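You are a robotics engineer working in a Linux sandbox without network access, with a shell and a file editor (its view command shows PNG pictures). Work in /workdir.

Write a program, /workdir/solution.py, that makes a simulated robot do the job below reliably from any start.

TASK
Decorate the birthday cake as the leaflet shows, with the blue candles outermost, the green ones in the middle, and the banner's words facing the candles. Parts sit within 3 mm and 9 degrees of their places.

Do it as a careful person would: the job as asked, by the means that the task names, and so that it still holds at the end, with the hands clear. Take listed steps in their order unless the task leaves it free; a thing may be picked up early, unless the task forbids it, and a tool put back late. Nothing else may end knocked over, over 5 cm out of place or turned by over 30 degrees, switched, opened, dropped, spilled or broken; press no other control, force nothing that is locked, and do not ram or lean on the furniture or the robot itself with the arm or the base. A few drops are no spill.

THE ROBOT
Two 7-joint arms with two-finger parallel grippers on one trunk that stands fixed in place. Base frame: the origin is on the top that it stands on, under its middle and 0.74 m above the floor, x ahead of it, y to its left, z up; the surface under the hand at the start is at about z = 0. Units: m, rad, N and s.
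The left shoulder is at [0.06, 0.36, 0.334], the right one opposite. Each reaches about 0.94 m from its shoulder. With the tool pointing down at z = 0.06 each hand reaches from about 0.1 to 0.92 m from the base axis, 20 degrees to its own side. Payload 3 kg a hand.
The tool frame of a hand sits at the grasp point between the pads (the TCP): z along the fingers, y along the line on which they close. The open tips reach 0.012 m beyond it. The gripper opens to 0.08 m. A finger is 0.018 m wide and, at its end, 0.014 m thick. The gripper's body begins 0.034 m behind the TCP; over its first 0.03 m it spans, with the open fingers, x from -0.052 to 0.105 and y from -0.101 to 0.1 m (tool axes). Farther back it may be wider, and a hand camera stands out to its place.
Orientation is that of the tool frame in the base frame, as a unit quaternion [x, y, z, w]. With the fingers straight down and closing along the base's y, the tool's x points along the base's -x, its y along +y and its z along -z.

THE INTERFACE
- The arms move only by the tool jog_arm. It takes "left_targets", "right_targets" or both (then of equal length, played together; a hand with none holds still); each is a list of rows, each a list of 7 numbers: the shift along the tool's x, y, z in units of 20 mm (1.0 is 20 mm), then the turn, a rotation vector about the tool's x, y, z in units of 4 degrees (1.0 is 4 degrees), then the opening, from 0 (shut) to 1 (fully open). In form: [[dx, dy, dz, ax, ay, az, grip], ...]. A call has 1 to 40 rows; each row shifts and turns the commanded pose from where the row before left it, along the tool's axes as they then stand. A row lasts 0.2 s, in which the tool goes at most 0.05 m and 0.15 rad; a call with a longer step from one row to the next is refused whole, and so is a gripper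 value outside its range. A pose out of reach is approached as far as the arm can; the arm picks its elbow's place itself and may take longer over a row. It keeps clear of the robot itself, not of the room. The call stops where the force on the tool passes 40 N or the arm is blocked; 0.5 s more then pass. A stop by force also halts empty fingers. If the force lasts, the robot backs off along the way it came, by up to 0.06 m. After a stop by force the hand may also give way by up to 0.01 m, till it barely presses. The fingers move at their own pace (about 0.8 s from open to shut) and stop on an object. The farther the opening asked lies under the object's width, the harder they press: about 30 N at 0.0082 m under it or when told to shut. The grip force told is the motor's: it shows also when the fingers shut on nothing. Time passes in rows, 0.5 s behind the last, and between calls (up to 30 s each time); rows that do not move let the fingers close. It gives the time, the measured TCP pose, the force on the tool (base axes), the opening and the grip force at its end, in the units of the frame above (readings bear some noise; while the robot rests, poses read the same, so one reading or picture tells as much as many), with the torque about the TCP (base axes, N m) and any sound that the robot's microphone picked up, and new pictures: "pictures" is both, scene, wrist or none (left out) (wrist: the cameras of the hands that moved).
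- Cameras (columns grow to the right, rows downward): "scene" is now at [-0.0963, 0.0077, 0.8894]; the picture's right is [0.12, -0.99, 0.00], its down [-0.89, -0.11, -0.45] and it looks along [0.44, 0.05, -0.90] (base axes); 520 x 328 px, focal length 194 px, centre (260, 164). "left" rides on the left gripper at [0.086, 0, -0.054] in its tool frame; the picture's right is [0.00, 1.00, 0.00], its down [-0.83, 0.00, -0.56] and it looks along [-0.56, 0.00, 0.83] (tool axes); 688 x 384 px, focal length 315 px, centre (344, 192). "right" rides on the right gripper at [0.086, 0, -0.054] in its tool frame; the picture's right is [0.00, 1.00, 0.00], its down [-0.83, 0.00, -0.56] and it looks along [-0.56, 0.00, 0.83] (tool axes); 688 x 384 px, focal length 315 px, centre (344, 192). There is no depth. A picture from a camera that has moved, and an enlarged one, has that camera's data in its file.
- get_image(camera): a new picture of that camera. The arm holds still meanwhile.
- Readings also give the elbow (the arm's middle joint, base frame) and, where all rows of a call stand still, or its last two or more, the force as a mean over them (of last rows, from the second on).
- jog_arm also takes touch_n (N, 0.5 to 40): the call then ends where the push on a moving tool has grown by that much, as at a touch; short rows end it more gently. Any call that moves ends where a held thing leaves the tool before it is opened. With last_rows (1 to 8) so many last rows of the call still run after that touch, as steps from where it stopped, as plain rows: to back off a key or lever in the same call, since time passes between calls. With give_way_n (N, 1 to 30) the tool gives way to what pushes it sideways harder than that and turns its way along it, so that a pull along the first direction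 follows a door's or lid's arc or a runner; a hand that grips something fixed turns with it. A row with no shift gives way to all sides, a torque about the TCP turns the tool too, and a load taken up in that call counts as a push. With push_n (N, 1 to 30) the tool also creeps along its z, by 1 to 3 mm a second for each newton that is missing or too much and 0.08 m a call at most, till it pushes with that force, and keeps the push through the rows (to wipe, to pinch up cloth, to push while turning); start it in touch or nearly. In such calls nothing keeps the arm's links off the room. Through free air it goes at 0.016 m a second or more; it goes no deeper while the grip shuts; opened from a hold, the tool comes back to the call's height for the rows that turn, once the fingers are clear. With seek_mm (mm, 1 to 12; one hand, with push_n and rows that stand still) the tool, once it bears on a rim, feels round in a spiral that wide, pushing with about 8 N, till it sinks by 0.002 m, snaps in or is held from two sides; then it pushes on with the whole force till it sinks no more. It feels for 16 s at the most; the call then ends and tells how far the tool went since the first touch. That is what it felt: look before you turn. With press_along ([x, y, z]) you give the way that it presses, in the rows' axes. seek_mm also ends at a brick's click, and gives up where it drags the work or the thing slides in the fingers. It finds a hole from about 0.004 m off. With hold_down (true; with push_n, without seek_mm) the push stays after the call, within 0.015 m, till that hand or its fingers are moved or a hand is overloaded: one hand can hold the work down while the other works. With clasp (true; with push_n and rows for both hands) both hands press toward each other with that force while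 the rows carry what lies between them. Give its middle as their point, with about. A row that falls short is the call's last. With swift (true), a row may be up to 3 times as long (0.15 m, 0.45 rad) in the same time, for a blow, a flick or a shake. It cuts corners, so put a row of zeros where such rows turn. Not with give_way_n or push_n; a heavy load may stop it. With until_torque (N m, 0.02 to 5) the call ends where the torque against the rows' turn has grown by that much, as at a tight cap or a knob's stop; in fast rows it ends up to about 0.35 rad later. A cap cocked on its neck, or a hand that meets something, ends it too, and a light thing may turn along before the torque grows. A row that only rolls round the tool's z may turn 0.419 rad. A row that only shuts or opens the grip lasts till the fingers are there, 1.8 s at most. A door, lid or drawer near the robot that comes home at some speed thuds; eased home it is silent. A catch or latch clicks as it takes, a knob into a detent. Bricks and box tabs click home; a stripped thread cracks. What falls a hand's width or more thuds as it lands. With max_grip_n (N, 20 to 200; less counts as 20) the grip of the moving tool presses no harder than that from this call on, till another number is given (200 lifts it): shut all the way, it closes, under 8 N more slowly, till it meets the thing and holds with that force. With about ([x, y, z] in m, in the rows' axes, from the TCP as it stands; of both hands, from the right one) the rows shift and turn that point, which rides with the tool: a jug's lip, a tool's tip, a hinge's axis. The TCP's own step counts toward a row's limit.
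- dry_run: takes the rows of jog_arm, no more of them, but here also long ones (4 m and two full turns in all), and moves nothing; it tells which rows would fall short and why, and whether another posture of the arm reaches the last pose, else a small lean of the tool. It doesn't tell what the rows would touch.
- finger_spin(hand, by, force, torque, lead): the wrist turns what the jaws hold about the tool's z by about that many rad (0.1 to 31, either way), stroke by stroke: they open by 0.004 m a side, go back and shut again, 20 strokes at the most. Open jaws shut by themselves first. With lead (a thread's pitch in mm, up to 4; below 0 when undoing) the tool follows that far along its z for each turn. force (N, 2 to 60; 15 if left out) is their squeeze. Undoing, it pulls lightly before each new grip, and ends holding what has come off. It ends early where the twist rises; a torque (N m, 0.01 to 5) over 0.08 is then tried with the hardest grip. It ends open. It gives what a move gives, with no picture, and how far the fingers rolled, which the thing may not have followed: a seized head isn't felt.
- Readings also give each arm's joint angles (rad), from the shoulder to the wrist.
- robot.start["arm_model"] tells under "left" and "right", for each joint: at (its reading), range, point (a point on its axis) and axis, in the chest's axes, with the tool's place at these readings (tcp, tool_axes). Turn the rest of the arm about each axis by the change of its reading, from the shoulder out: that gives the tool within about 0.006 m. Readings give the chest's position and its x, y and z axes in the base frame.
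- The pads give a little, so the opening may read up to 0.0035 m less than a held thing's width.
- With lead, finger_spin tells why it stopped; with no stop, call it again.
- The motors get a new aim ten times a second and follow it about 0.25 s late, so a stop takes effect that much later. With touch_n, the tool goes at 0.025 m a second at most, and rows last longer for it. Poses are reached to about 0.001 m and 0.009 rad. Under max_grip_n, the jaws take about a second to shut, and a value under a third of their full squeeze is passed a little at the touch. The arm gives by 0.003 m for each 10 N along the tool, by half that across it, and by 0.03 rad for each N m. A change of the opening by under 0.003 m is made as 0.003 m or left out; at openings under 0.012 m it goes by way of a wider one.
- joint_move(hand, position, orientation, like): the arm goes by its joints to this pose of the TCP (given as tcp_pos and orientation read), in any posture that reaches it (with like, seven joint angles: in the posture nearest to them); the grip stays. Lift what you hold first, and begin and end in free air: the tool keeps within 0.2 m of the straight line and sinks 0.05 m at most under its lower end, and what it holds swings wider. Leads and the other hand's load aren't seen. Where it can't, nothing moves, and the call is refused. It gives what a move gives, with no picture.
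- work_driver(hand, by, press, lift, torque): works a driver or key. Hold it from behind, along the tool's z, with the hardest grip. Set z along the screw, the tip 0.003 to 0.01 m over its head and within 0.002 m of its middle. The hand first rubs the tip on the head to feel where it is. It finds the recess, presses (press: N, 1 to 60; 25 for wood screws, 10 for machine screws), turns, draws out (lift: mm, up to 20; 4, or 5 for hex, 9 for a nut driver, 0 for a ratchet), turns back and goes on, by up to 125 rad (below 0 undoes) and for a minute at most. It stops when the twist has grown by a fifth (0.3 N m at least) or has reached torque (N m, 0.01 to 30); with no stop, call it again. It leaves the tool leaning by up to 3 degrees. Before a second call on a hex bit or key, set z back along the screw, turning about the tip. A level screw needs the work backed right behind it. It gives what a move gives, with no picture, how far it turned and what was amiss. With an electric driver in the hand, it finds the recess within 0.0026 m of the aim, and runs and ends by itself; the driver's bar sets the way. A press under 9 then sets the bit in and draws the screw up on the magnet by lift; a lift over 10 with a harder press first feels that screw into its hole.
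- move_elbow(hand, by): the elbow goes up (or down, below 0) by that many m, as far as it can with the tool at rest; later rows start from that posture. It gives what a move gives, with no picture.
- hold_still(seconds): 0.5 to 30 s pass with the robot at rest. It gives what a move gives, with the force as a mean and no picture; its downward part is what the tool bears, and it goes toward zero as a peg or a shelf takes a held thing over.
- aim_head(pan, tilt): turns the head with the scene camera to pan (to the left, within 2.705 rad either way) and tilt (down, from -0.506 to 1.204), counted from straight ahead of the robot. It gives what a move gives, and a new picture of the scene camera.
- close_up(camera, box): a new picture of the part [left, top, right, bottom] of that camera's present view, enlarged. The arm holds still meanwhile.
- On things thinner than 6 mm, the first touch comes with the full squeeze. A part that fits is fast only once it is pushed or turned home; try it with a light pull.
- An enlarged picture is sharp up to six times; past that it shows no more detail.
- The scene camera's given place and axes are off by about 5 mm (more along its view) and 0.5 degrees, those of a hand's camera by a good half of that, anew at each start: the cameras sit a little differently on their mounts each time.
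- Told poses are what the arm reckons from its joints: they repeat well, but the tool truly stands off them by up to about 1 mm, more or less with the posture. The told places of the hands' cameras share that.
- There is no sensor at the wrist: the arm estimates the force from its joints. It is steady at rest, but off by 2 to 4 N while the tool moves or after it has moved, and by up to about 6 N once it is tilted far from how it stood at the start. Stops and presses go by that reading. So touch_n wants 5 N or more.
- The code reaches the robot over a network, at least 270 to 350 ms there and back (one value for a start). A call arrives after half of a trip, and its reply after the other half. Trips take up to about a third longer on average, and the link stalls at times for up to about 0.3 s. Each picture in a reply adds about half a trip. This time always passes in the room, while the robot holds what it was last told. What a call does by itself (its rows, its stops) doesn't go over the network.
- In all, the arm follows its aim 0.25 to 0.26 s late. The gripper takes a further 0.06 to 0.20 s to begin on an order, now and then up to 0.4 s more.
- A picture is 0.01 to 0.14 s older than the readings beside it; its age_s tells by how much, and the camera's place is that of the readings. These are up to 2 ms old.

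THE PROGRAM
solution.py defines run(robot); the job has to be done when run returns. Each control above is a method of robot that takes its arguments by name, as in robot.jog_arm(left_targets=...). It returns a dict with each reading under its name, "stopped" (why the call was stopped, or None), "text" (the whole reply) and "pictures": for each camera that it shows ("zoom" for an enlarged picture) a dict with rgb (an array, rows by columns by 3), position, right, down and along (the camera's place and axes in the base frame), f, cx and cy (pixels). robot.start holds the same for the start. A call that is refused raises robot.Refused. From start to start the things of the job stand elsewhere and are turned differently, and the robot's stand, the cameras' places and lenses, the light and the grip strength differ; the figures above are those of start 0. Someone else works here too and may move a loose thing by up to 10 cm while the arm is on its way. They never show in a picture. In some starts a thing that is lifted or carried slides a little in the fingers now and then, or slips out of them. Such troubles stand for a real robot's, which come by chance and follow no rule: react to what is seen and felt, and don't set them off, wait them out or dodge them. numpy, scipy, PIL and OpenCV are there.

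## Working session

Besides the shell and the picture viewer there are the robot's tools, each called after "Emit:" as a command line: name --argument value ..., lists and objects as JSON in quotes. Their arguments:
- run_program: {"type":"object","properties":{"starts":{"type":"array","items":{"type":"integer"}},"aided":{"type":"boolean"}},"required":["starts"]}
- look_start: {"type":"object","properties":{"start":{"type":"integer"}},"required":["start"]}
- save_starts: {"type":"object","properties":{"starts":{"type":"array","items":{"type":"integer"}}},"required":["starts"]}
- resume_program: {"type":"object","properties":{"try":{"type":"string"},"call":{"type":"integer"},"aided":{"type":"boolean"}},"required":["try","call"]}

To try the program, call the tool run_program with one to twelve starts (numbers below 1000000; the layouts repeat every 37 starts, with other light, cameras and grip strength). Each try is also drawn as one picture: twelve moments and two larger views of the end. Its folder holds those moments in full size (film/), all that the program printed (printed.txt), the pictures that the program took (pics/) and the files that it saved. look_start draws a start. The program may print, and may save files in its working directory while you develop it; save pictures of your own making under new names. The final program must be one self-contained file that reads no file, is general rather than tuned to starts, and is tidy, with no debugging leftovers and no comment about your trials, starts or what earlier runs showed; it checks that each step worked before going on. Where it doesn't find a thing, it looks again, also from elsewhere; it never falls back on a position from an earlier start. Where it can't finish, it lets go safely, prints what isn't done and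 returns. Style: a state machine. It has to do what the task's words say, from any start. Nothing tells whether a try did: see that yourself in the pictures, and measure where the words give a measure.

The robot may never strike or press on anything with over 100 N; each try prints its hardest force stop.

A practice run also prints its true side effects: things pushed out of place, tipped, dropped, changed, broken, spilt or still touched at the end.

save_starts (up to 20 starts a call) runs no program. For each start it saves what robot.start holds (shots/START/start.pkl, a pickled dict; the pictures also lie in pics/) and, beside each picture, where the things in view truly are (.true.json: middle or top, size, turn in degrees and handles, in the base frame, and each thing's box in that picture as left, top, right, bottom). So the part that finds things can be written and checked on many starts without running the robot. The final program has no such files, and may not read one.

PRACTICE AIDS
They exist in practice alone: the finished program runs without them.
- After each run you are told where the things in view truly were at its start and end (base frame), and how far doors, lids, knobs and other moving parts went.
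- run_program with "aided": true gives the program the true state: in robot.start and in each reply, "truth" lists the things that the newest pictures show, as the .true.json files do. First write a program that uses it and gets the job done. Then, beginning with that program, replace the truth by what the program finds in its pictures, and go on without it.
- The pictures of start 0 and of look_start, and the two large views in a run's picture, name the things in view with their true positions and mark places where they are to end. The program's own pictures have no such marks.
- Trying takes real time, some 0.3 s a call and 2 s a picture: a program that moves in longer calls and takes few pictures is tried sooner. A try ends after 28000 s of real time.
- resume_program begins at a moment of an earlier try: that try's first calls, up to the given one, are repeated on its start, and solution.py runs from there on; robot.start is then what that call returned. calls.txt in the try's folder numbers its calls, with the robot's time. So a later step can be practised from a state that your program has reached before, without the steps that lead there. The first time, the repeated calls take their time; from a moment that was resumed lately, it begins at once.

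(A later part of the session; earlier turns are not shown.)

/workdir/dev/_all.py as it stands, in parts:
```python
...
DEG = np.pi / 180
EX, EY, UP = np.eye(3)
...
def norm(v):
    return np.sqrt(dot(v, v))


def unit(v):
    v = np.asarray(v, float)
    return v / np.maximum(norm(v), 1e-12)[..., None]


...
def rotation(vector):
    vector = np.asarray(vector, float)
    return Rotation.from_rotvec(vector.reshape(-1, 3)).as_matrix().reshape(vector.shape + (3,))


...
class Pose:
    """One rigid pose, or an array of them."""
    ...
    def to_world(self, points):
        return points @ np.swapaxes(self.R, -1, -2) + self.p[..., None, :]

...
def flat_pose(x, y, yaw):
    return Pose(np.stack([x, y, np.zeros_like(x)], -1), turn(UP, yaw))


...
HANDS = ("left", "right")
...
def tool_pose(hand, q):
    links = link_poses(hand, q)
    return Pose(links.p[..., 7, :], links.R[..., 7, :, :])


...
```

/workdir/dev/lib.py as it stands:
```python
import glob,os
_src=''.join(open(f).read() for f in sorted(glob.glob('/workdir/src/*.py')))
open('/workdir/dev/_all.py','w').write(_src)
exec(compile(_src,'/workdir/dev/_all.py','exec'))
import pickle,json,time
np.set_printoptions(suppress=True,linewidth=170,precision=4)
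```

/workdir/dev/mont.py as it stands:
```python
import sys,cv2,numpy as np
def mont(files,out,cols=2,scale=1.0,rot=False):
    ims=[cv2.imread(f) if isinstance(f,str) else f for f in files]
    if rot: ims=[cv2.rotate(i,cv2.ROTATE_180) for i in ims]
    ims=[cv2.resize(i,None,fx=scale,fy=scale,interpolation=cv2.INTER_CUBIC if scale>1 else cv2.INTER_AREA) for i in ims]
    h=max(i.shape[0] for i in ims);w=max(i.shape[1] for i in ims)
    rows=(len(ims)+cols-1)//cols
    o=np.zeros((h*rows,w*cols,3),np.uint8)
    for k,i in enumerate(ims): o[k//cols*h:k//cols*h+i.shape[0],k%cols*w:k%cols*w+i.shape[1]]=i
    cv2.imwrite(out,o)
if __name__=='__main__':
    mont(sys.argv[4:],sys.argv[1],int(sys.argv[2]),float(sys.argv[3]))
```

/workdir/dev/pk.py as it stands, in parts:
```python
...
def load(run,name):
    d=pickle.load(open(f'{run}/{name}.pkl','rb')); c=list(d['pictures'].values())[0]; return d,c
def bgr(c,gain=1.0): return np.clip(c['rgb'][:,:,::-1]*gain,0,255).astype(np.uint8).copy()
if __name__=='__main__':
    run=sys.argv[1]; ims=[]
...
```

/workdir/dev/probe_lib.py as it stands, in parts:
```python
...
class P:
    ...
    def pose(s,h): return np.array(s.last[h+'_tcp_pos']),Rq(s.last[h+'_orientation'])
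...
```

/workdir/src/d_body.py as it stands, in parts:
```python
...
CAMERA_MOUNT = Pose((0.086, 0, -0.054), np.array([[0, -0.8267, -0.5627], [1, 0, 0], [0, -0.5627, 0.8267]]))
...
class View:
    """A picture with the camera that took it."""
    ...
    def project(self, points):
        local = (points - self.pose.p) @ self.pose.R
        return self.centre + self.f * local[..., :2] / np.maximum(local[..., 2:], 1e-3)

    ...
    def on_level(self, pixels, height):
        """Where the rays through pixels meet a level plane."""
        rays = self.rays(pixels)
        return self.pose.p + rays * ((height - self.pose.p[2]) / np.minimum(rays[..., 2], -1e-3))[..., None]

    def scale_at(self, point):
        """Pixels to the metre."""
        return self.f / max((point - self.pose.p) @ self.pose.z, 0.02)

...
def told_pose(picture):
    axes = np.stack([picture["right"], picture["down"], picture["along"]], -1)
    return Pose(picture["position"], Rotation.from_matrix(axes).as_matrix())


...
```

Emit:
run_program --starts '[2,8,13]' --aided true

```text
start 2: the program ran to its end; ended at 90 s after 66 calls; force stops 0; side effects: none; picture: runs/005_start2/film.png
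truly, at the start (base frame, m): birthday cake middle [0.291, -0.04, 0.047], turned 176.0 degrees; sugar rose middle [0.625, 0.252, 0.02], turned 115.0 degrees; sugar rose middle [0.581, 0.367, 0.021], turned -29.0 degrees; sugar rose middle [0.187, 0.27, 0.02], turned 31.0 degrees; candle holder middle [0.5, 0.154, 0.008], turned 53.0 degrees; striped banner post middle [0.461, -0.276, 0.081], turned -112.0 degrees; striped banner post middle [0.405, -0.416, 0.081], turned -112.0 degrees; birthday banner middle [0.394, -0.331, 0.038], turned -112.0 degrees; gold star middle [0.445, -0.322, 0.048], turned -112.0 degrees; gold star middle [0.424, -0.374, 0.048], turned -112.0 degrees; cake leaflet middle [0.62, -0.048, 0.133], turned -87.0 degrees; candle stand middle [0.37, -0.321, 0.026], turned -112.0 degrees; rose stand middle [0.357, 0.255, 0.015], turned -90.0 degrees
truly, at the end (base frame, m): birthday cake middle [0.291, -0.04, 0.047], turned 176.0 degrees; sugar rose middle [0.625, 0.252, 0.02], turned 115.0 degrees; sugar rose middle [0.581, 0.367, 0.021], turned -29.0 degrees; sugar rose middle [0.187, 0.27, 0.02], turned 31.0 degrees; candle holder middle [0.5, 0.154, 0.008], turned 53.0 degrees; candle holder middle [0.473, 0.356, 0.013], turned 51.0 degrees; blue candle middle [0.351, -0.314, 0.043], turned -112.0 degrees; yellow candle middle [0.332, -0.241, 0.043], turned -112.0 degrees; green candle middle [0.287, -0.352, 0.043], turned -112.0 degrees; green candle middle [0.374, -0.258, 0.043], turned -112.0 degrees; yellow candle middle [0.329, -0.369, 0.043], turned -112.0 degrees; blue candle middle [0.31, -0.297, 0.043], turned -112.0 degrees; striped banner post middle [0.461, -0.276, 0.081], turned -112.0 degrees; striped banner post middle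 [0.405, -0.416, 0.081], turned -112.0 degrees; birthday banner middle [0.394, -0.331, 0.038], turned -112.0 degrees; gold star middle [0.445, -0.322, 0.048], turned -112.0 degrees
oto [0.46 0.5  0.42] n 1 plan 0.1 move 4.3 dq 0.02 err [ 0.3 -1.  -0.1] 0.36
left goto [ 0.307 -0.107  0.241] n 1 plan 0.1 move 4.0 dq 0.01 err [ 1.1  0.8 -0. ] 0.14
left goto [ 0.236 -0.04   0.301] n 1 plan 0.1 move 3.1 dq 0.01 err [ 0.9 -0.1 -0.1] 0.09
left goto [ 0.257 -0.128  0.253] n 1 plan 0.1 move 3.0 dq 0.01 err [ 0.3 -0.5 -0. ] 0.09
left goto [0.365 0.007 0.229] n 1 plan 0.1 move 2.5 dq 0.00 err [-0.1  0.6 -0.4] 0.24
left goto [ 0.281 -0.052  0.314] n 1 plan 0.1 move 3.0 dq 0.00 err [-0.  -0.5  0.5] 0.22
left goto [ 0.374 -0.049  0.263] n 1 plan 0.1 move 3.1 dq 0.02 err [ 0.2 -0.   0.1] 0.31
left goto [0.314 0.018 0.222] n 1 plan 0.1 move 3.3 dq 0.01 err [ 0.2  0.  -0.1] 0.27
left goto [ 0.265 -0.094  0.28 ] n 1 plan 0.1 move 3.8 dq 0.01 err [ 0.2 -0.3  0.3] 0.35
left goto [0.366 0.071 0.229] n 1 plan 0.1 move 2.3 dq 0.04 err [ 0.2  0.3 -0.9] 0.22
left goto [0.263 0.106 0.336] n 1 plan 0.1 move 3.6 dq 0.03 err [ 0.3 -0.9 -0.2] 0.35
left goto [0.485 0.088 0.335] n 1 plan 0.1 move 4.0 dq 0.05 err [ 0.2 -0.1 -0.1] 0.19
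left goto [0.279 0.392 0.333] n 1 plan 0.1 move 3.6 dq 0.00 err [-0.6  0.1  0.2] 0.12
left goto [0.472 0.404 0.334] n 1 plan 0.1 move 2.2 dq 0.03 err [-0.4  0.3 -0.4] 0.18
left goto [0.46 0.5  0.42] n 1 plan 0.0 move 2.7 dq 0.02 err [ 0.3 -0.7 -0.8] 0.36
right goto [0.341 0.037 0.241] n 1 plan 0.1 move 3.6 dq 0.06 err [-0.  -0.2  0.3] 0.24
right goto [0.241 0.035 0.299] n 1 plan 0.1 move 2.9 dq 0.06 err [-0.1 -0.1  0.7] 0.06
right goto [ 0.338 -0.067  0.268] n 1 plan 0.1 move 2.7 dq 0.02 err [ 0.2  0.7 -0.8] 0.08
right goto [0.345 0.069 0.218] n 1 plan 0.1 move 2.7 dq 0.03 err [-0.3  0.1 -0.5] 0.2
right goto [ 0.298 -0.072  0.313] n 1 plan 0.1 move 3.6 dq 0.04 err [ 0.  -0.5 -0. ] 0.21
right goto [ 0.331 -0.136  0.253] n 1 plan 0.1 move 2.0 dq 0.03 err [-0.4  0.1  0.1] 0.21
right goto [ 0.328 -0.026  0.253] n 1 plan 0.1 move 3.3 dq 0.00 err [ 0.1  0.1 -0.1] 0.23
right goto [ 0.277 -0.176  0.274] n 1 plan 0.1 move 2.9 dq 0.01 err [ 0.3  0.3 -0.2] 0.09
right goto [ 0.408 -0.087  0.222] n 1 plan 0.1 move 3.2 dq 0.04 err [-0.2  0.9  0.1] 0.11
right goto [ 0.361 -0.346  0.236] n 1 plan 0.1 move 2.5 dq 0.02 err [-0.5  0.3 -0.5] 0.25
right goto [ 0.34  -0.234  0.213] n 2 plan 0.2 move 4.4 dq 0.00 err [-0.1  0.5  0.2] 0.15
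right goto [ 0.347 -0.213  0.185] n 2 plan 0.1 move 4.4 dq 0.00 err [-0.4  0.6 -0.5] 0.25
right goto [ 0.46 -0.42  0.42] n 1 plan 0.0 move 4.2 dq 0.01 err [ 0.2  0.1 -0.3] 0.28
real 149.7832691669464 wall 1798291580.9402187

start 8: the program ran to its end; ended at 91 s after 66 calls; force stops 0; side effects: none; picture: runs/005_start8/film.png
truly, at the start (base frame, m): birthday cake middle [0.336, -0.157, 0.047], turned -84.0 degrees; sugar rose middle [0.481, 0.105, 0.02], turned 153.0 degrees; sugar rose middle [0.464, 0.319, 0.02], turned 85.0 degrees; sugar rose middle [0.513, 0.196, 0.021], turned -65.0 degrees; blue candle middle [0.327, -0.418, 0.043], turned -96.0 degrees; green candle middle [0.334, -0.358, 0.043], turned -96.0 degrees; yellow candle middle [0.321, -0.477, 0.043], turned -96.0 degrees; striped banner post middle [0.423, -0.351, 0.081], turned -96.0 degrees; striped banner post middle [0.406, -0.501, 0.081], turned -96.0 degrees; birthday banner middle [0.373, -0.423, 0.038], turned -96.0 degrees; gold star middle [0.42, -0.4, 0.048], turned -96.0 degrees; gold star middle [0.414, -0.455, 0.048], turned -96.0 degrees; cake leaflet middle [0.619, -0.151, 0.133], turned -84.0 degrees; candle stand middle [0.347, -0.42, 0.026], turned -96.0 degrees; rose stand middle [0.357, 0.155, 0.015], turned -90.0 degrees
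truly, at the end (base frame, m): birthday cake middle [0.336, -0.157, 0.047], turned -84.0 degrees; sugar rose middle [0.481, 0.105, 0.02], turned 153.0 degrees; sugar rose middle [0.464, 0.319, 0.02], turned 85.0 degrees; sugar rose middle [0.513, 0.196, 0.021], turned -65.0 degrees; candle holder middle [0.36, 0.267, 0.008], turned 113.0 degrees; candle holder middle [0.33, 0.254, 0.026], turned 165.0 degrees; blue candle middle [0.327, -0.418, 0.043], turned -96.0 degrees; yellow candle middle [0.289, -0.353, 0.043], turned -96.0 degrees; green candle middle [0.276, -0.472, 0.043], turned -96.0 degrees; green candle middle [0.334, -0.358, 0.043], turned -96.0 degrees; yellow candle middle [0.321, -0.477, 0.043], turned -96.0 degrees; blue candle middle [0.282, -0.413, 0.043], turned -96.0 degrees; striped banner post middle [0.423, -0.351, 0.081], turned -96.0 degrees; striped banner post middle [0.406, -0.501, 0.081], turned -96.0 degrees; birthday banner middle [0.373, -0.423, 0.038], turned -96.0 degrees; gold star middle [0.42, -0.4, 0.048], turned -96.0 degrees
.5  0.42] n 1 plan 0.1 move 4.8 dq 0.02 err [ 0.7 -0.3 -0.2] 0.28
left goto [ 0.338 -0.212  0.247] n 2 plan 0.2 move 6.3 dq 0.02 err [-0.7  0.4 -0. ] 0.37
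left goto [ 0.287 -0.175  0.309] n 1 plan 0.1 move 3.0 dq 0.05 err [ 0.5 -0.1  0.1] 0.15
left goto [ 0.358 -0.231  0.269] n 1 plan 0.1 move 3.6 dq 0.00 err [ 0.3 -0.2  0.1] 0.14
left goto [ 0.414 -0.14   0.244] n 1 plan 0.1 move 3.3 dq 0.02 err [ 0.5  0.3 -0.8] 0.13
left goto [ 0.318 -0.186  0.307] n 1 plan 0.1 move 2.6 dq 0.04 err [ 0.5  0.3 -0.3] 0.26
left goto [ 0.435 -0.214  0.26 ] n 1 plan 0.1 move 2.8 dq 0.03 err [0.1 0.5 0. ] 0.23
left goto [ 0.341 -0.055  0.229] n 1 plan 0.1 move 4.2 dq 0.11 err [-0.3  0.1 -0.1] 0.28
left goto [ 0.4   -0.167  0.305] n 1 plan 0.1 move 3.1 dq 0.05 err [0.6 0.2 0.1] 0.27
left goto [ 0.456 -0.056  0.216] n 1 plan 0.1 move 2.8 dq 0.04 err [-0.4 -0.5  0. ] 0.25
left goto [ 0.256 -0.002  0.337] n 1 plan 0.1 move 3.0 dq 0.04 err [ 0.1 -0.1  0.2] 0.26
left goto [0.455 0.015 0.329] n 1 plan 0.1 move 3.1 dq 0.04 err [ 0.6  0.3 -0.1] 0.25
left goto [0.272 0.216 0.325] n 1 plan 0.1 move 3.0 dq 0.02 err [ 0.1 -0.2 -0.3] 0.3
left goto [0.493 0.321 0.335] n 1 plan 0.1 move 3.6 dq 0.01 err [ 0.1 -0.5 -0.5] 0.24
left goto [0.46 0.5  0.42] n 1 plan 0.0 move 4.4 dq 0.01 err [ 0.3 -0.8 -0. ] 0.34
right goto [ 0.316 -0.142  0.245] n 1 plan 0.1 move 3.0 dq 0.01 err [0.  0.3 0.2] 0.35
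right goto [ 0.311 -0.115  0.304] n 1 plan 0.1 move 1.6 dq 0.02 err [-0.1 -0.1  0.1] 0.31
right goto [ 0.405 -0.15   0.273] n 1 plan 0.1 move 2.4 dq 0.01 err [ 0.4 -0.4 -0.6] 0.21
right goto [ 0.391 -0.098  0.246] n 1 plan 0.1 move 2.4 dq 0.06 err [ 0.4 -0.1 -0.4] 0.13
right goto [ 0.326 -0.152  0.304] n 1 plan 0.1 move 3.1 dq 0.02 err [ 0.2 -0.3  0.4] 0.26
right goto [ 0.416 -0.244  0.247] n 1 plan 0.1 move 2.2 dq 0.01 err [ 0.3  0.1 -0.4] 0.06
right goto [ 0.339 -0.131  0.24 ] n 1 plan 0.1 move 3.0 dq 0.01 err [ 0.2 -0.2  0. ] 0.2
right goto [ 0.311 -0.321  0.249] n 1 plan 0.1 move 2.6 dq 0.01 err [-0.3 -0.2  0. ] 0.24
right goto [ 0.433 -0.173  0.242] n 1 plan 0.1 move 3.7 dq 0.01 err [-0.2 -0.4  0.1] 0.18
right goto [ 0.369 -0.427  0.234] n 1 plan 0.1 move 3.0 dq 0.03 err [ 0.4 -0.6  0.1] 0.34
right goto [ 0.302 -0.311  0.178] n 2 plan 0.2 move 5.6 dq 0.01 err [-0.2  0.7  0.3] 0.23
right goto [ 0.333 -0.293  0.17 ] n 1 plan 0.1 move 2.9 dq 0.02 err [ 0.5  0.3 -0. ] 0.32
right goto [ 0.46 -0.5   0.42] n 1 plan 0.0 move 3.8 dq 0.02 err [-0.1 -0.7 -0.5] 0.11
real 151.8802044391632 wall 1798291581.3072703

start 13: the program ran to its end; ended at 92 s after 65 calls; force stops 0; side effects: none; picture: runs/005_start13/film.png
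truly, at the start (base frame, m): birthday cake middle [0.365, -0.099, 0.047], turned -99.0 degrees; sugar rose middle [0.534, 0.09, 0.02], turned 137.0 degrees; sugar rose middle [0.593, 0.25, 0.021], turned -30.0 degrees; sugar rose middle [0.243, 0.247, 0.02], turned -40.0 degrees; candle holder middle [0.221, 0.307, 0.013], turned 3.0 degrees; striped banner post middle [0.377, -0.321, 0.081], turned -86.0 degrees; striped banner post middle [0.387, -0.472, 0.081], turned -86.0 degrees; birthday banner middle [0.34, -0.4, 0.038], turned -86.0 degrees; cake leaflet middle [0.645, -0.071, 0.133], turned -91.0 degrees; candle stand middle [0.314, -0.402, 0.026], turned -86.0 degrees; rose stand middle [0.357, 0.205, 0.015], turned -90.0 degrees
truly, at the end (base frame, m): birthday cake middle [0.365, -0.099, 0.047], turned -99.0 degrees; sugar rose middle [0.534, 0.09, 0.02], turned 137.0 degrees; sugar rose middle [0.593, 0.25, 0.021], turned -30.0 degrees; sugar rose middle [0.243, 0.247, 0.02], turned -40.0 degrees; candle holder middle [0.353, 0.372, 0.013], turned 64.0 degrees; candle holder middle [0.221, 0.307, 0.013], turned 3.0 degrees; candle holder middle [0.455, 0.386, 0.013], turned -29.0 degrees; candle holder middle [0.401, 0.075, 0.012], turned -91.0 degrees; blue candle middle [0.294, -0.403, 0.043], turned -86.0 degrees; yellow candle middle [0.246, -0.346, 0.043], turned -86.0 degrees; green candle middle [0.253, -0.466, 0.043], turned -86.0 degrees; green candle middle [0.29, -0.343, 0.043], turned -86.0 degrees; yellow candle middle [0.298, -0.463, 0.043], turned -86.0 degrees; blue candle middle [0.249, -0.406, 0.043], turned -86.0 degrees; striped banner post middle [0.377, -0.321, 0.081], turned -86.0 degrees; striped banner post middle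 [0.387, -0.472, 0.081], turned -86.0 degrees
.46 0.5  0.42] n 1 plan 0.1 move 3.3 dq 0.01 err [-0.2  0.3 -0.1] 0.28
left goto [ 0.367 -0.154  0.247] n 1 plan 0.1 move 4.7 dq 0.01 err [ 0.7  0.5 -0. ] 0.27
left goto [ 0.31  -0.099  0.301] n 1 plan 0.1 move 3.9 dq 0.06 err [ 0.6  0.3 -0.1] 0.14
left goto [ 0.369 -0.161  0.264] n 1 plan 0.1 move 3.2 dq 0.02 err [ 0.2  0.3 -0.4] 0.18
left goto [ 0.436 -0.071  0.248] n 1 plan 0.1 move 2.8 dq 0.02 err [ 0.5 -0.   0.5] 0.23
left goto [ 0.343 -0.11   0.305] n 1 plan 0.1 move 2.8 dq 0.02 err [ 0.  -0.  -0.3] 0.28
left goto [ 0.448 -0.108  0.263] n 1 plan 0.1 move 2.9 dq 0.01 err [ 0.2 -0.3 -0.4] 0.24
left goto [0.325 0.025 0.211] n 1 plan 0.1 move 4.0 dq 0.06 err [-0.3  0.4 -0.4] 0.32
left goto [ 0.359 -0.153  0.282] n 1 plan 0.1 move 3.1 dq 0.01 err [-0.2  0.4  0.2] 0.05
left goto [ 0.468 -0.005  0.235] n 1 plan 0.1 move 3.2 dq 0.13 err [-0.4 -1.   0.2] 0.18
left goto [0.17  0.02  0.321] n 1 plan 0.1 move 3.4 dq 0.02 err [ 0.2 -0.3  0. ] 0.3
left goto [0.485 0.029 0.335] n 1 plan 0.1 move 3.4 dq 0.15 err [ 0.2 -0.8 -0.3] 0.14
left goto [0.279 0.333 0.333] n 1 plan 0.1 move 3.5 dq 0.00 err [-0.3 -0.4  0.1] 0.22
left goto [0.472 0.345 0.334] n 1 plan 0.1 move 2.6 dq 0.02 err [ 0.  -0.1  0.1] 0.22
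left goto [0.46 0.5  0.42] n 1 plan 0.0 move 2.4 dq 0.01 err [-0.4 -0.1 -0.3] 0.2
right goto [ 0.415 -0.022  0.241] n 1 plan 0.1 move 4.0 dq 0.11 err [ 0.8 -0.4  0.7] 0.18
right goto [ 0.315 -0.024  0.299] n 1 plan 0.1 move 2.5 dq 0.03 err [ 0.5 -0.8  0.6] 0.11
right goto [ 0.412 -0.126  0.268] n 1 plan 0.1 move 3.2 dq 0.04 err [0.  0.3 0.2] 0.29
right goto [0.419 0.01  0.218] n 1 plan 0.1 move 3.5 dq 0.03 err [-0.8  0.4 -0.4] 0.12
right goto [ 0.372 -0.131  0.313] n 1 plan 0.1 move 3.5 dq 0.03 err [-0.5  0.2 -0. ] 0.35
right goto [ 0.405 -0.195  0.253] n 1 plan 0.1 move 2.3 dq 0.06 err [ 0.2  0.4 -0.2] 0.3
right goto [ 0.402 -0.085  0.253] n 1 plan 0.1 move 1.9 dq 0.05 err [-0.7  0.2 -0.9] 0.25
right goto [ 0.37  -0.21   0.261] n 1 plan 0.1 move 3.7 dq 0.01 err [-0.5  0.5  0.2] 0.2
right goto [ 0.456 -0.138  0.246] n 1 plan 0.1 move 3.5 dq 0.03 err [ 0.1  1.1 -0.1] 0.12
right goto [ 0.305 -0.427  0.236] n 1 plan 0.1 move 3.2 dq 0.01 err [-0.6  0.9  0.1] 0.28
right goto [ 0.278 -0.317  0.193] n 2 plan 0.2 move 6.5 dq 0.04 err [-0.1  0.6 -0.2] 0.16
right goto [ 0.303 -0.274  0.168] n 1 plan 0.1 move 2.3 dq 0.00 err [-0.1  0.4 -0.1] 0.22
right goto [ 0.46 -0.5   0.42] n 1 plan 0.0 move 4.1 dq 0.02 err [-0.7  0.1  0.5] 0.11
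real 153.1678876876831 wall 1798291584.3994765
```

```bash
cd /workdir; cat $(ls -d runs/*|tail -3|head -1)/printed.txt; tail -qn1 runs/00[5-7]*/printed.txt
```

```text
right goto [ 0.46 -0.5   0.42] n 1 plan 0.1 move 1.9 dq 0.01 err [ 0.  -0.4  0.2] 0.16
left goto [0.46 0.5  0.42] n 1 plan 0.1 move 3.3 dq 0.01 err [-0.2  0.3 -0.1] 0.28
left goto [ 0.367 -0.154  0.247] n 1 plan 0.1 move 4.7 dq 0.01 err [ 0.7  0.5 -0. ] 0.27
left goto [ 0.31  -0.099  0.301] n 1 plan 0.1 move 3.9 dq 0.06 err [ 0.6  0.3 -0.1] 0.14
left goto [ 0.369 -0.161  0.264] n 1 plan 0.1 move 3.2 dq 0.02 err [ 0.2  0.3 -0.4] 0.18
left goto [ 0.436 -0.071  0.248] n 1 plan 0.1 move 2.8 dq 0.02 err [ 0.5 -0.   0.5] 0.23
left goto [ 0.343 -0.11   0.305] n 1 plan 0.1 move 2.8 dq 0.02 err [ 0.  -0.  -0.3] 0.28
left goto [ 0.448 -0.108  0.263] n 1 plan 0.1 move 2.9 dq 0.01 err [ 0.2 -0.3 -0.4] 0.24
left goto [0.325 0.025 0.211] n 1 plan 0.1 move 4.0 dq 0.06 err [-0.3  0.4 -0.4] 0.32
left goto [ 0.359 -0.153  0.282] n 1 plan 0.1 move 3.1 dq 0.01 err [-0.2  0.4  0.2] 0.05
left goto [ 0.468 -0.005  0.235] n 1 plan 0.1 move 3.2 dq 0.13 err [-0.4 -1.   0.2] 0.18
left goto [0.17  0.02  0.321] n 1 plan 0.1 move 3.4 dq 0.02 err [ 0.2 -0.3  0. ] 0.3
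left goto [0.485 0.029 0.335] n 1 plan 0.1 move 3.4 dq 0.15 err [ 0.2 -0.8 -0.3] 0.14
left goto [0.279 0.333 0.333] n 1 plan 0.1 move 3.5 dq 0.00 err [-0.3 -0.4  0.1] 0.22
left goto [0.472 0.345 0.334] n 1 plan 0.1 move 2.6 dq 0.02 err [ 0.  -0.1  0.1] 0.22
left goto [0.46 0.5  0.42] n 1 plan 0.0 move 2.4 dq 0.01 err [-0.4 -0.1 -0.3] 0.2
right goto [ 0.415 -0.022  0.241] n 1 plan 0.1 move 4.0 dq 0.11 err [ 0.8 -0.4  0.7] 0.18
right goto [ 0.315 -0.024  0.299] n 1 plan 0.1 move 2.5 dq 0.03 err [ 0.5 -0.8  0.6] 0.11
right goto [ 0.412 -0.126  0.268] n 1 plan 0.1 move 3.2 dq 0.04 err [0.  0.3 0.2] 0.29
right goto [0.419 0.01  0.218] n 1 plan 0.1 move 3.5 dq 0.03 err [-0.8  0.4 -0.4] 0.12
right goto [ 0.372 -0.131  0.313] n 1 plan 0.1 move 3.5 dq 0.03 err [-0.5  0.2 -0. ] 0.35
right goto [ 0.405 -0.195  0.253] n 1 plan 0.1 move 2.3 dq 0.06 err [ 0.2  0.4 -0.2] 0.3
right goto [ 0.402 -0.085  0.253] n 1 plan 0.1 move 1.9 dq 0.05 err [-0.7  0.2 -0.9] 0.25
right goto [ 0.37  -0.21   0.261] n 1 plan 0.1 move 3.7 dq 0.01 err [-0.5  0.5  0.2] 0.2
right goto [ 0.456 -0.138  0.246] n 1 plan 0.1 move 3.5 dq 0.03 err [ 0.1  1.1 -0.1] 0.12
right goto [ 0.305 -0.427  0.236] n 1 plan 0.1 move 3.2 dq 0.01 err [-0.6  0.9  0.1] 0.28
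right goto [ 0.278 -0.317  0.193] n 2 plan 0.2 move 6.5 dq 0.04 err [-0.1  0.6 -0.2] 0.16
right goto [ 0.303 -0.274  0.168] n 1 plan 0.1 move 2.3 dq 0.00 err [-0.1  0.4 -0.1] 0.22
right goto [ 0.46 -0.5   0.42] n 1 plan 0.0 move 4.1 dq 0.02 err [-0.7  0.1  0.5] 0.11
real 153.1678876876831 wall 1798291584.3994765
real 153.1678876876831 wall 1798291584.3994765
real 149.7832691669464 wall 1798291580.9402187
real 151.8802044391632 wall 1798291581.3072703
```

```bash
cd /workdir; cat >> dev/lib.py <<'E'
import sys; sys.path.insert(0,'/workdir/dev')
from mont import mont
def recs(run,tag=None):
    out=[]
    for f in sorted(glob.glob(run+'/rec*.pkl')):
        d=pickle.load(open(f,'rb')); d['file']=f
        if tag is None or d['tag']==tag or (tag.endswith('*') and d['tag'].startswith(tag[:-1])): out.append(d)
    return out
def rview(d,err=None):
    p=d['picture']; return View(told_pose(p)@(err or Pose()),p['f'],np.array([p['cx'],p['cy']])-.5,p['rgb'])
def bgr(rgb,g=1.0): return np.clip(rgb[:,:,::-1]*g,0,255).astype(np.uint8).copy()
E
python3 - <<'E'
import sys; sys.path.insert(0,'dev')
from lib import *
ims=[bgr(d['picture']['rgb'],1.2) for r in ('8','13') for d in recs('runs/005_start'+r,'survey')]
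mont(ims,'v/a.png',2)
ims=[bgr(d['picture']['rgb'],1.2) for r in ('2','8') for d in recs('runs/005_start'+r,'stand')+recs('runs/005_start'+r,'scene')]
mont(ims,'v/b.png',2)
E
```

```text
(no output)
```

View /workdir/v/a.png

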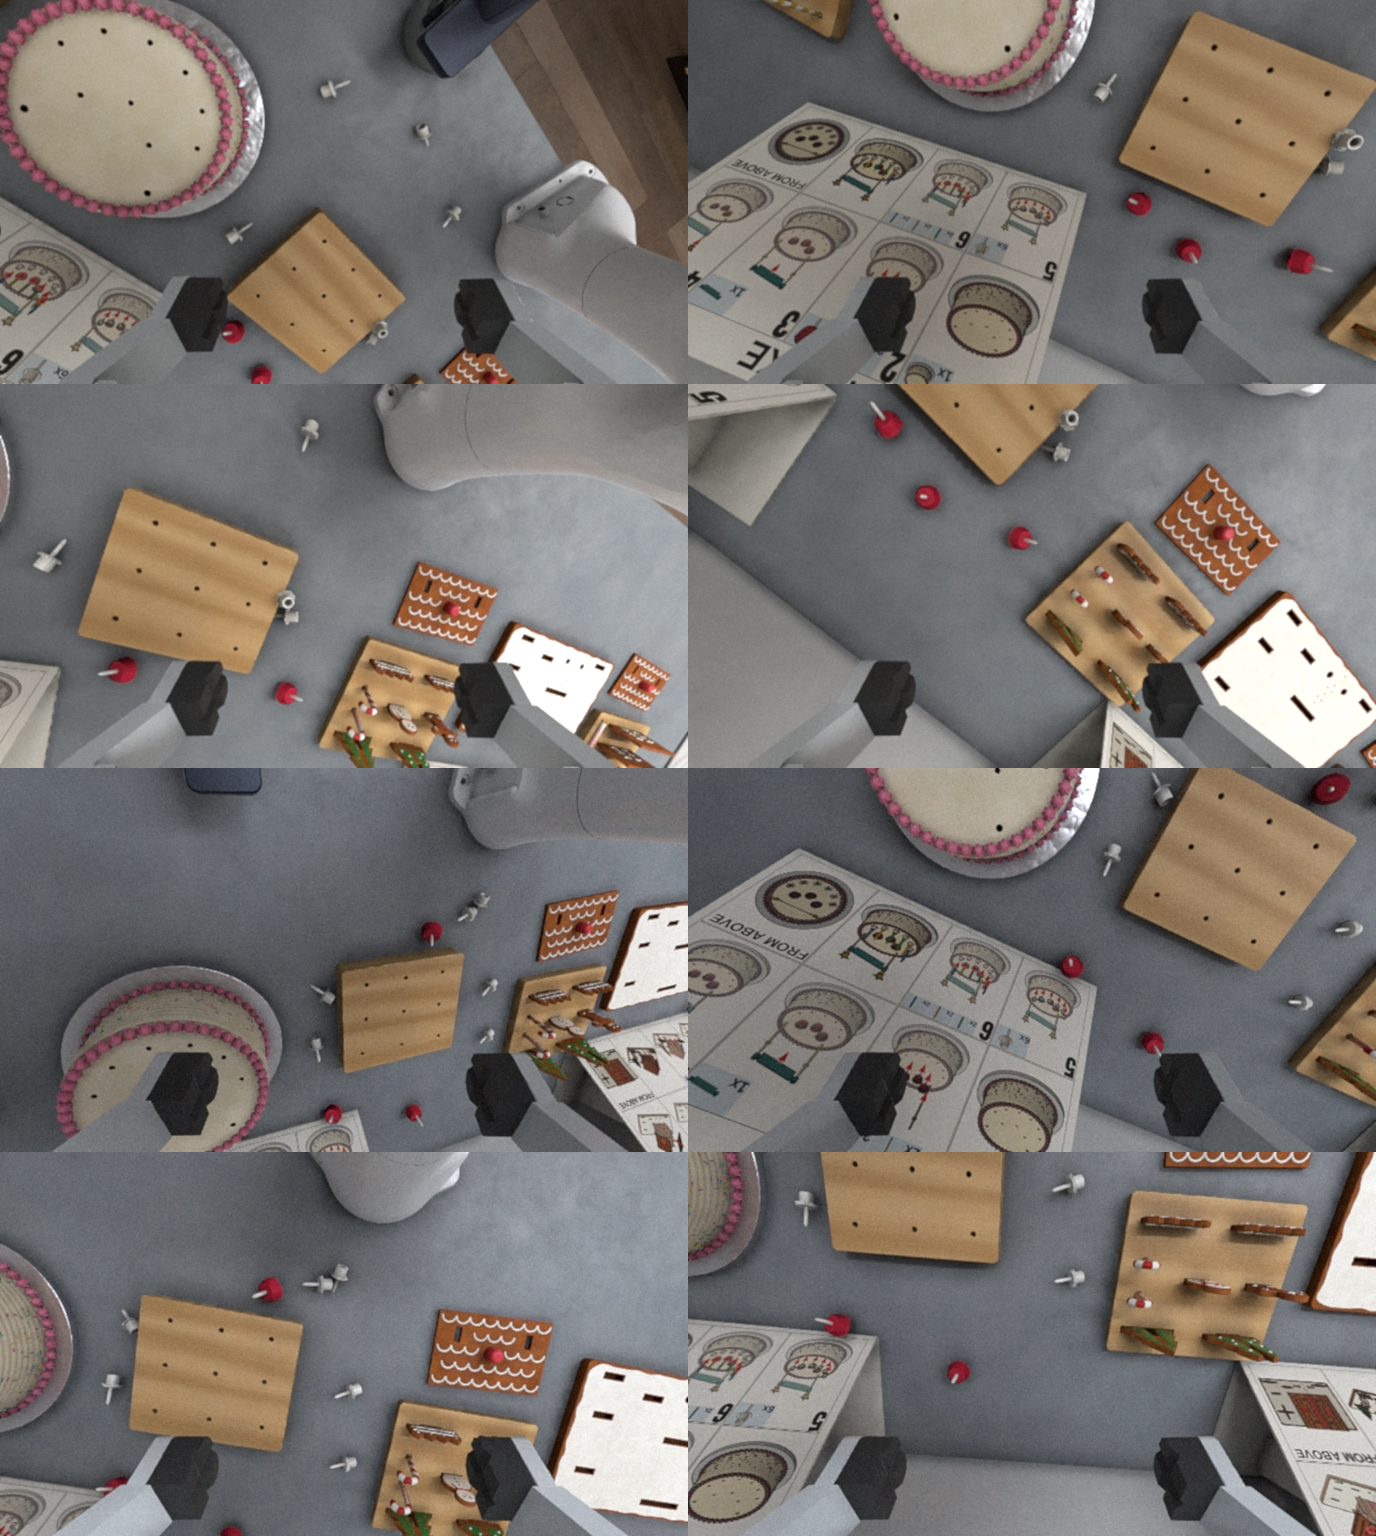

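View /workdir/v/b.png

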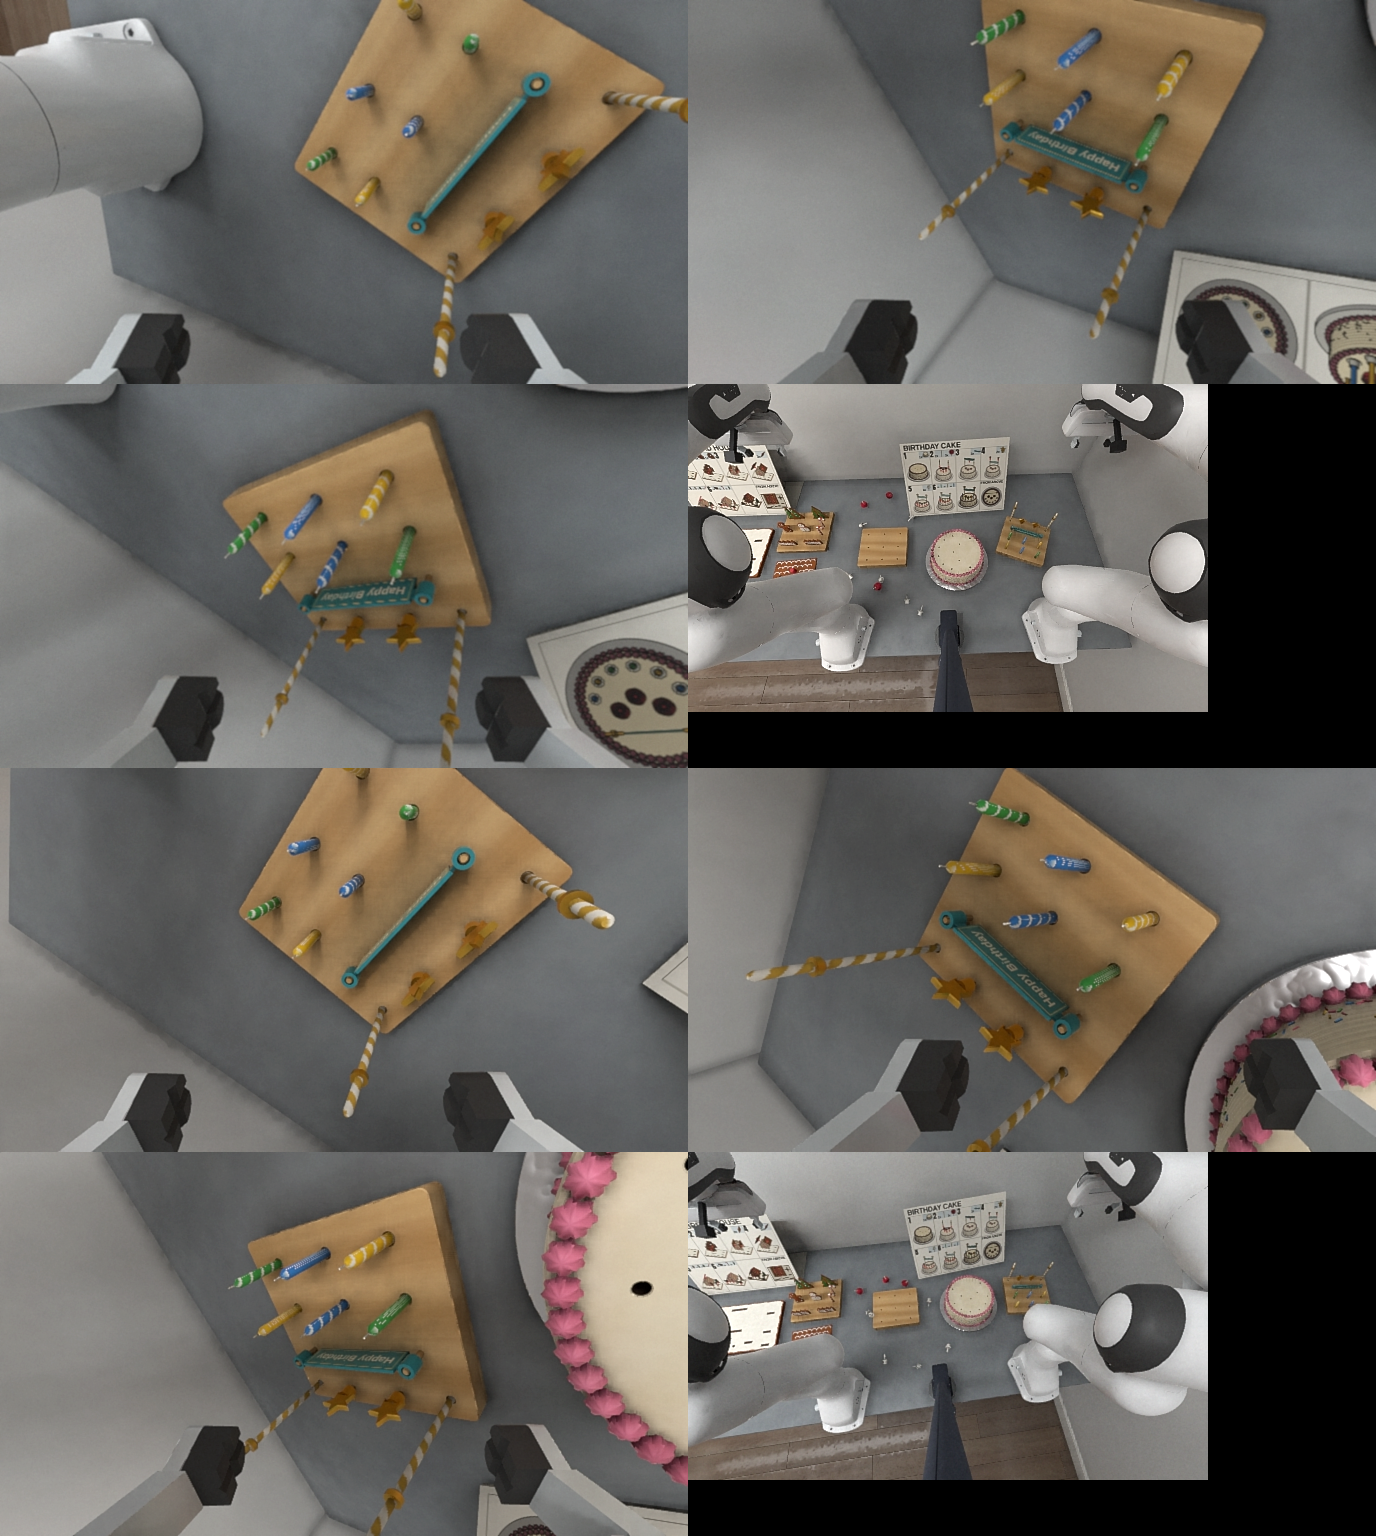

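```bash
cd /workdir; cat > dev/ba.py <<'E'
import sys; sys.path.insert(0,'/workdir/dev')
from lib import *
PAT=np.array([(-.06,.045),(.06,.045),(-.034,.007),(.034,.007),(0,-.015)]+[(.07*np.sin(a*DEG),-.07*np.cos(a*DEG)) for a in (-78,-46.8,-15.6,15.6,46.8,78)])
def dark_spots(v,size):
    g=v.rgb.astype(np.float32).mean(2); k=int(size*2.5)|1
    bg=cv2.morphologyEx(cv2.GaussianBlur(g,(0,0),1),cv2.MORPH_CLOSE,cv2.getStructuringElement(cv2.MORPH_ELLIPSE,(k,k)))
    r=g/bg; n,lab,st,cen=cv2.connectedComponentsWithStats((r<.5).astype(np.uint8)); out=[]
    for i in range(1,n):
        if not .25*size**2<st[i,4]<2*size**2: continue
        m=cv2.dilate((lab==i).astype(np.uint8),np.ones((5,5),np.uint8))>0
        w=np.clip((.75-r[m])/.5,0,1); yy,xx=np.nonzero(m); out.append((w@xx/w.sum(),w@yy/w.sum(),np.sqrt(w.sum()*4/np.pi)))
    return np.array(out)
def data(run,cake):
    obs=[]
    for d in recs(run,'cal'):
        v=rview(d); C=flat_pose(cake[0],cake[1],cake[2]*DEG)
        X=C.to_world(np.c_[PAT,np.full(11,.085)])
        s=dark_spots(v,.0055*v.scale_at(X[4])); P=v.on_level(s[:,:2],.085)
        D=norm(P[None]-X[:,None]); j=D.argmin(1); ok=D.min(1)<.013
        off=np.median(P[j[ok]]-X[ok],0); D=norm(P[None]-off-X[:,None]); j=D.argmin(1); ok=D.min(1)<.006
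        obs.append((d,np.nonzero(ok)[0],s[j[ok],:2]))
    return obs
def base(d,mode):
    h=d['camera']
    if mode=='cam': return told_pose(d['picture'])
    if mode=='fk': return tool_pose(h,d['q'][h])@CAMERA_MOUNT
    return Pose(*d[mode][h])@CAMERA_MOUNT
def solve(obs,cake,mode,free_f=False,perview=0):
    def un(x):
        E={h:Pose(x[i*6:i*6+3],rotation(x[i*6+3:i*6+6])) for i,h in enumerate(HANDS)}
        return E,x[12:14],x[14:47].reshape(11,3)
    def res(x):
        E,fs,X=un(x); r=[]
        for k,(d,i,uv) in enumerate(obs):
            h=d['camera']; v=rview(d); v.pose=base(d,mode)@E[h]
            if perview: v.pose=v.pose@Pose(x[47+6*k:50+6*k],rotation(x[50+6*k:53+6*k]))
            v.f*=1+fs[HANDS.index(h)]
            r.append(((v.project(X[i])-uv)/v.scale_at(X[4])*1000).ravel())
        r.append(fs*(1 if free_f else 1e5))
        if perview: r.append((x[47:].reshape(-1,6)/([.0004]*3+[.001]*3)*.05).ravel())
        return np.concatenate(r)
    C=flat_pose(cake[0],cake[1],cake[2]*DEG)
    x0=np.r_[np.zeros(14),C.to_world(np.c_[PAT,np.full(11,.085)]).ravel(),np.zeros(6*len(obs)*perview)]
    s=least_squares(res,x0,x_scale=1e-3,loss='soft_l1',f_scale=.5)
    n=sum(2*len(o[1]) for o in obs)
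    return s.x,np.sqrt(np.mean(s.fun[:n]**2))
if __name__=='__main__':
  for st,cake in ((2,(.291,-.04,176)),(8,(.336,-.157,-84)),(13,(.365,-.099,-99))):
    obs=data(f'runs/005_start{st}',cake); print(st,[len(o[1]) for o in obs])
    for mode,ff,pv in (('cam',0,0),('tool',0,0),('aim',0,0),('fk',0,0),('cam',1,0),('cam',0,1),('cam',1,1)):
        x,r=solve(obs,cake,mode,ff,pv)
        print(mode,ff,pv,'rms %.3f'%r,np.round(x[:3]*1e3,1),np.round(x[3:6]/DEG,2),np.round(x[6:9]*1e3,1),np.round(x[9:12]/DEG,2),np.round(x[12:14],4),'z',x[16:47:3].mean().round(4))
    X=x[14:47].reshape(11,3); ex=unit(X[1]-X[0]); ex[2]=0; ey=np.cross(UP,ex); L=np.c_[X@ex,X@ey]; L-=[L[:,0].mean(),L[0,1]-.045]
    print(np.round(L*1e3,1).tolist()); pickle.dump(x,open(f'dev/ba{st}.pkl','wb'))
    if st==2:
        d=recs(f'runs/005_start{st}','cal')[0]
        print(d['tool'],d['aim'])
E
python3 dev/ba.py | grep -v array
```

```text
2 [11, 11, 11, 11, 11, 11, 11, 11, 11, 9, 9, 9, 9, 9, 9, 9, 9, 9]
cam 0 0 rms 0.415 [-1.   0.9 -1.1] [0.46 0.05 0.15] [-2.1  0.2  5.9] [0.21 0.14 0.12] [ 0. -0.] z 0.0857
tool 0 0 rms 0.251 [-0.8  0.9 -2.5] [0.44 0.01 0.23] [-2.2 -0.   5.8] [ 0.26  0.14 -0.05] [ 0. -0.] z 0.0862
aim 0 0 rms 0.402 [-0.3  0.2 -2.8] [ 0.26 -0.12  0.43] [-2.5  0.3  5.9] [0.34 0.17 0.17] [-0. -0.] z 0.0864
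fk 0 0 rms 0.382 [-0.5 -0.6 -2.6] [ 0.09 -0.06  0.45] [-3.3 -0.4  6.1] [0.13 0.33 0.04] [0. 0.] z 0.0867
cam 1 0 rms 0.406 [-1.3  0.7 -3.1] [0.4  0.1  0.16] [-2.2 -0.5  9.3] [0.06 0.14 0.13] [ 0.0077 -0.015 ] z 0.0858
cam 0 1 rms 0.069 [-0.9 -0.9 -1.6] [0.07 0.01 0.16] [-1.9 -0.8  6.4] [0.02 0.11 0.01] [-0.  0.] z 0.0858
cam 1 1 rms 0.067 [-0.8 -0.9 -1.6] [0.06 0.   0.17] [-1.9 -1.   4.5] [-0.01  0.13  0.02] [0.0002 0.0082] z 0.0859
[[-59.8, 45.0], [59.8, 45.0], [-33.9, 5.1], [33.9, 5.1], [0.0, -16.8], [-68.4, -21.2], [-50.0, -52.9], [-18.3, -71.2], [18.4, -71.2], [50.0, -52.8], [68.4, -21.2]]
       [ 0.8084, -0.5288,  0.2586],
       [-0.004,  1.   , -0.002],
       [ 0.8073, -0.5301,  0.2594],
       [-0.,  1., -0.],
       [-0., -0., -1.]]))}
8 [11, 11, 11, 10, 11, 11, 10, 11, 11, 11, 11, 11, 10, 11, 11, 11, 11, 10]
cam 0 0 rms 0.523 [ 1.1  1.3 -4. ] [ 0.31 -0.12 -0.36] [-1.8 -0.  -2.5] [-0.15 -0.09  0.13] [-0.  0.] z 0.0856
tool 0 0 rms 0.546 [ 1.   0.4 -6.6] [-0.01 -0.13 -0.35] [-1.5  1.7 -3.5] [ 0.18 -0.16 -0.  ] [ 0. -0.] z 0.0877
aim 0 0 rms 0.636 [ 1.  -2.8 -6.6] [-0.68 -0.08 -0.4 ] [-1.5  1.6 -3.2] [ 0.16 -0.15 -0.11] [0. 0.] z 0.0872
fk 0 0 rms 0.614 [-0.8  0.6 -6.8] [-0.02  0.26 -0.26] [-2.2  1.3 -4.5] [ 0.05 -0.02  0.09] [0. 0.] z 0.0882
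cam 1 0 rms 0.522 [ 1.2  1.2 -3.3] [ 0.29 -0.15 -0.37] [-1.8  0.  -2.8] [-0.15 -0.09  0.13] [-0.0028  0.0013] z 0.0856
cam 0 1 rms 0.089 [ 0.9  0.2 -4. ] [ 0.1  -0.15 -0.09] [-2.   0.9 -2.6] [ 0.07 -0.02 -0.01] [0. 0.] z 0.0855
cam 1 1 rms 0.087 [ 0.8 -0.  -5.8] [ 0.04 -0.13 -0.07] [-2.1  0.9 -3.7] [0.04 0.   0.  ] [0.0065 0.0039] z 0.0859
[[-59.9, 45.0], [59.9, 45.0], [-33.9, 5.1], [33.9, 5.1], [0.0, -16.9], [-68.5, -21.2], [-50.1, -53.0], [-18.3, -71.3], [18.3, -71.4], [50.1, -53.0], [68.5, -21.2]]
13 [10, 9, 9, 9, 9, 9, 10, 9, 9, 10, 11, 11, 9, 11, 11, 11, 11, 11]
cam 0 0 rms 0.256 [1.1 0.4 5. ] [-0.15 -0.34  0.02] [-1.   2.2 -1.1] [0.24 0.11 0.16] [-0.  0.] z 0.0861
tool 0 0 rms 0.297 [1.2 1.6 4.5] [ 0.1  -0.37  0.14] [-0.5  1.5 -1.9] [0.11 0.01 0.16] [0. 0.] z 0.0869
aim 0 0 rms 0.478 [0.9 1.9 4.4] [ 0.21 -0.2   0.03] [-1.5  0.6 -2.9] [0.02 0.26 0.22] [ 0. -0.] z 0.0862
fk 0 0 rms 0.471 [0.8 1.1 3.8] [ 0.02 -0.24 -0.02] [-1.8  2.  -2.9] [0.21 0.21 0.18] [0. 0.] z 0.0871
cam 1 0 rms 0.255 [1.2 0.4 5.4] [-0.14 -0.36  0.02] [-0.9  2.4 -1.9] [0.27 0.1  0.16] [-0.0016  0.0032] z 0.0861
cam 0 1 rms 0.060 [0.8 0.8 5. ] [-0.06 -0.27  0.06] [-0.6  1.7 -1.8] [0.1  0.03 0.21] [0. 0.] z 0.0862
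cam 1 1 rms 0.060 [0.8 0.8 4.9] [-0.07 -0.27  0.06] [-0.6  1.7 -1.8] [0.09 0.03 0.21] [0.0004 0.0003] z 0.0862
[[-59.9, 45.0], [60.0, 45.0], [-34.0, 5.0], [34.0, 5.0], [-0.0, -17.0], [-68.6, -21.3], [-50.2, -53.1], [-18.4, -71.5], [18.3, -71.5], [50.2, -53.2], [68.6, -21.3]]
```

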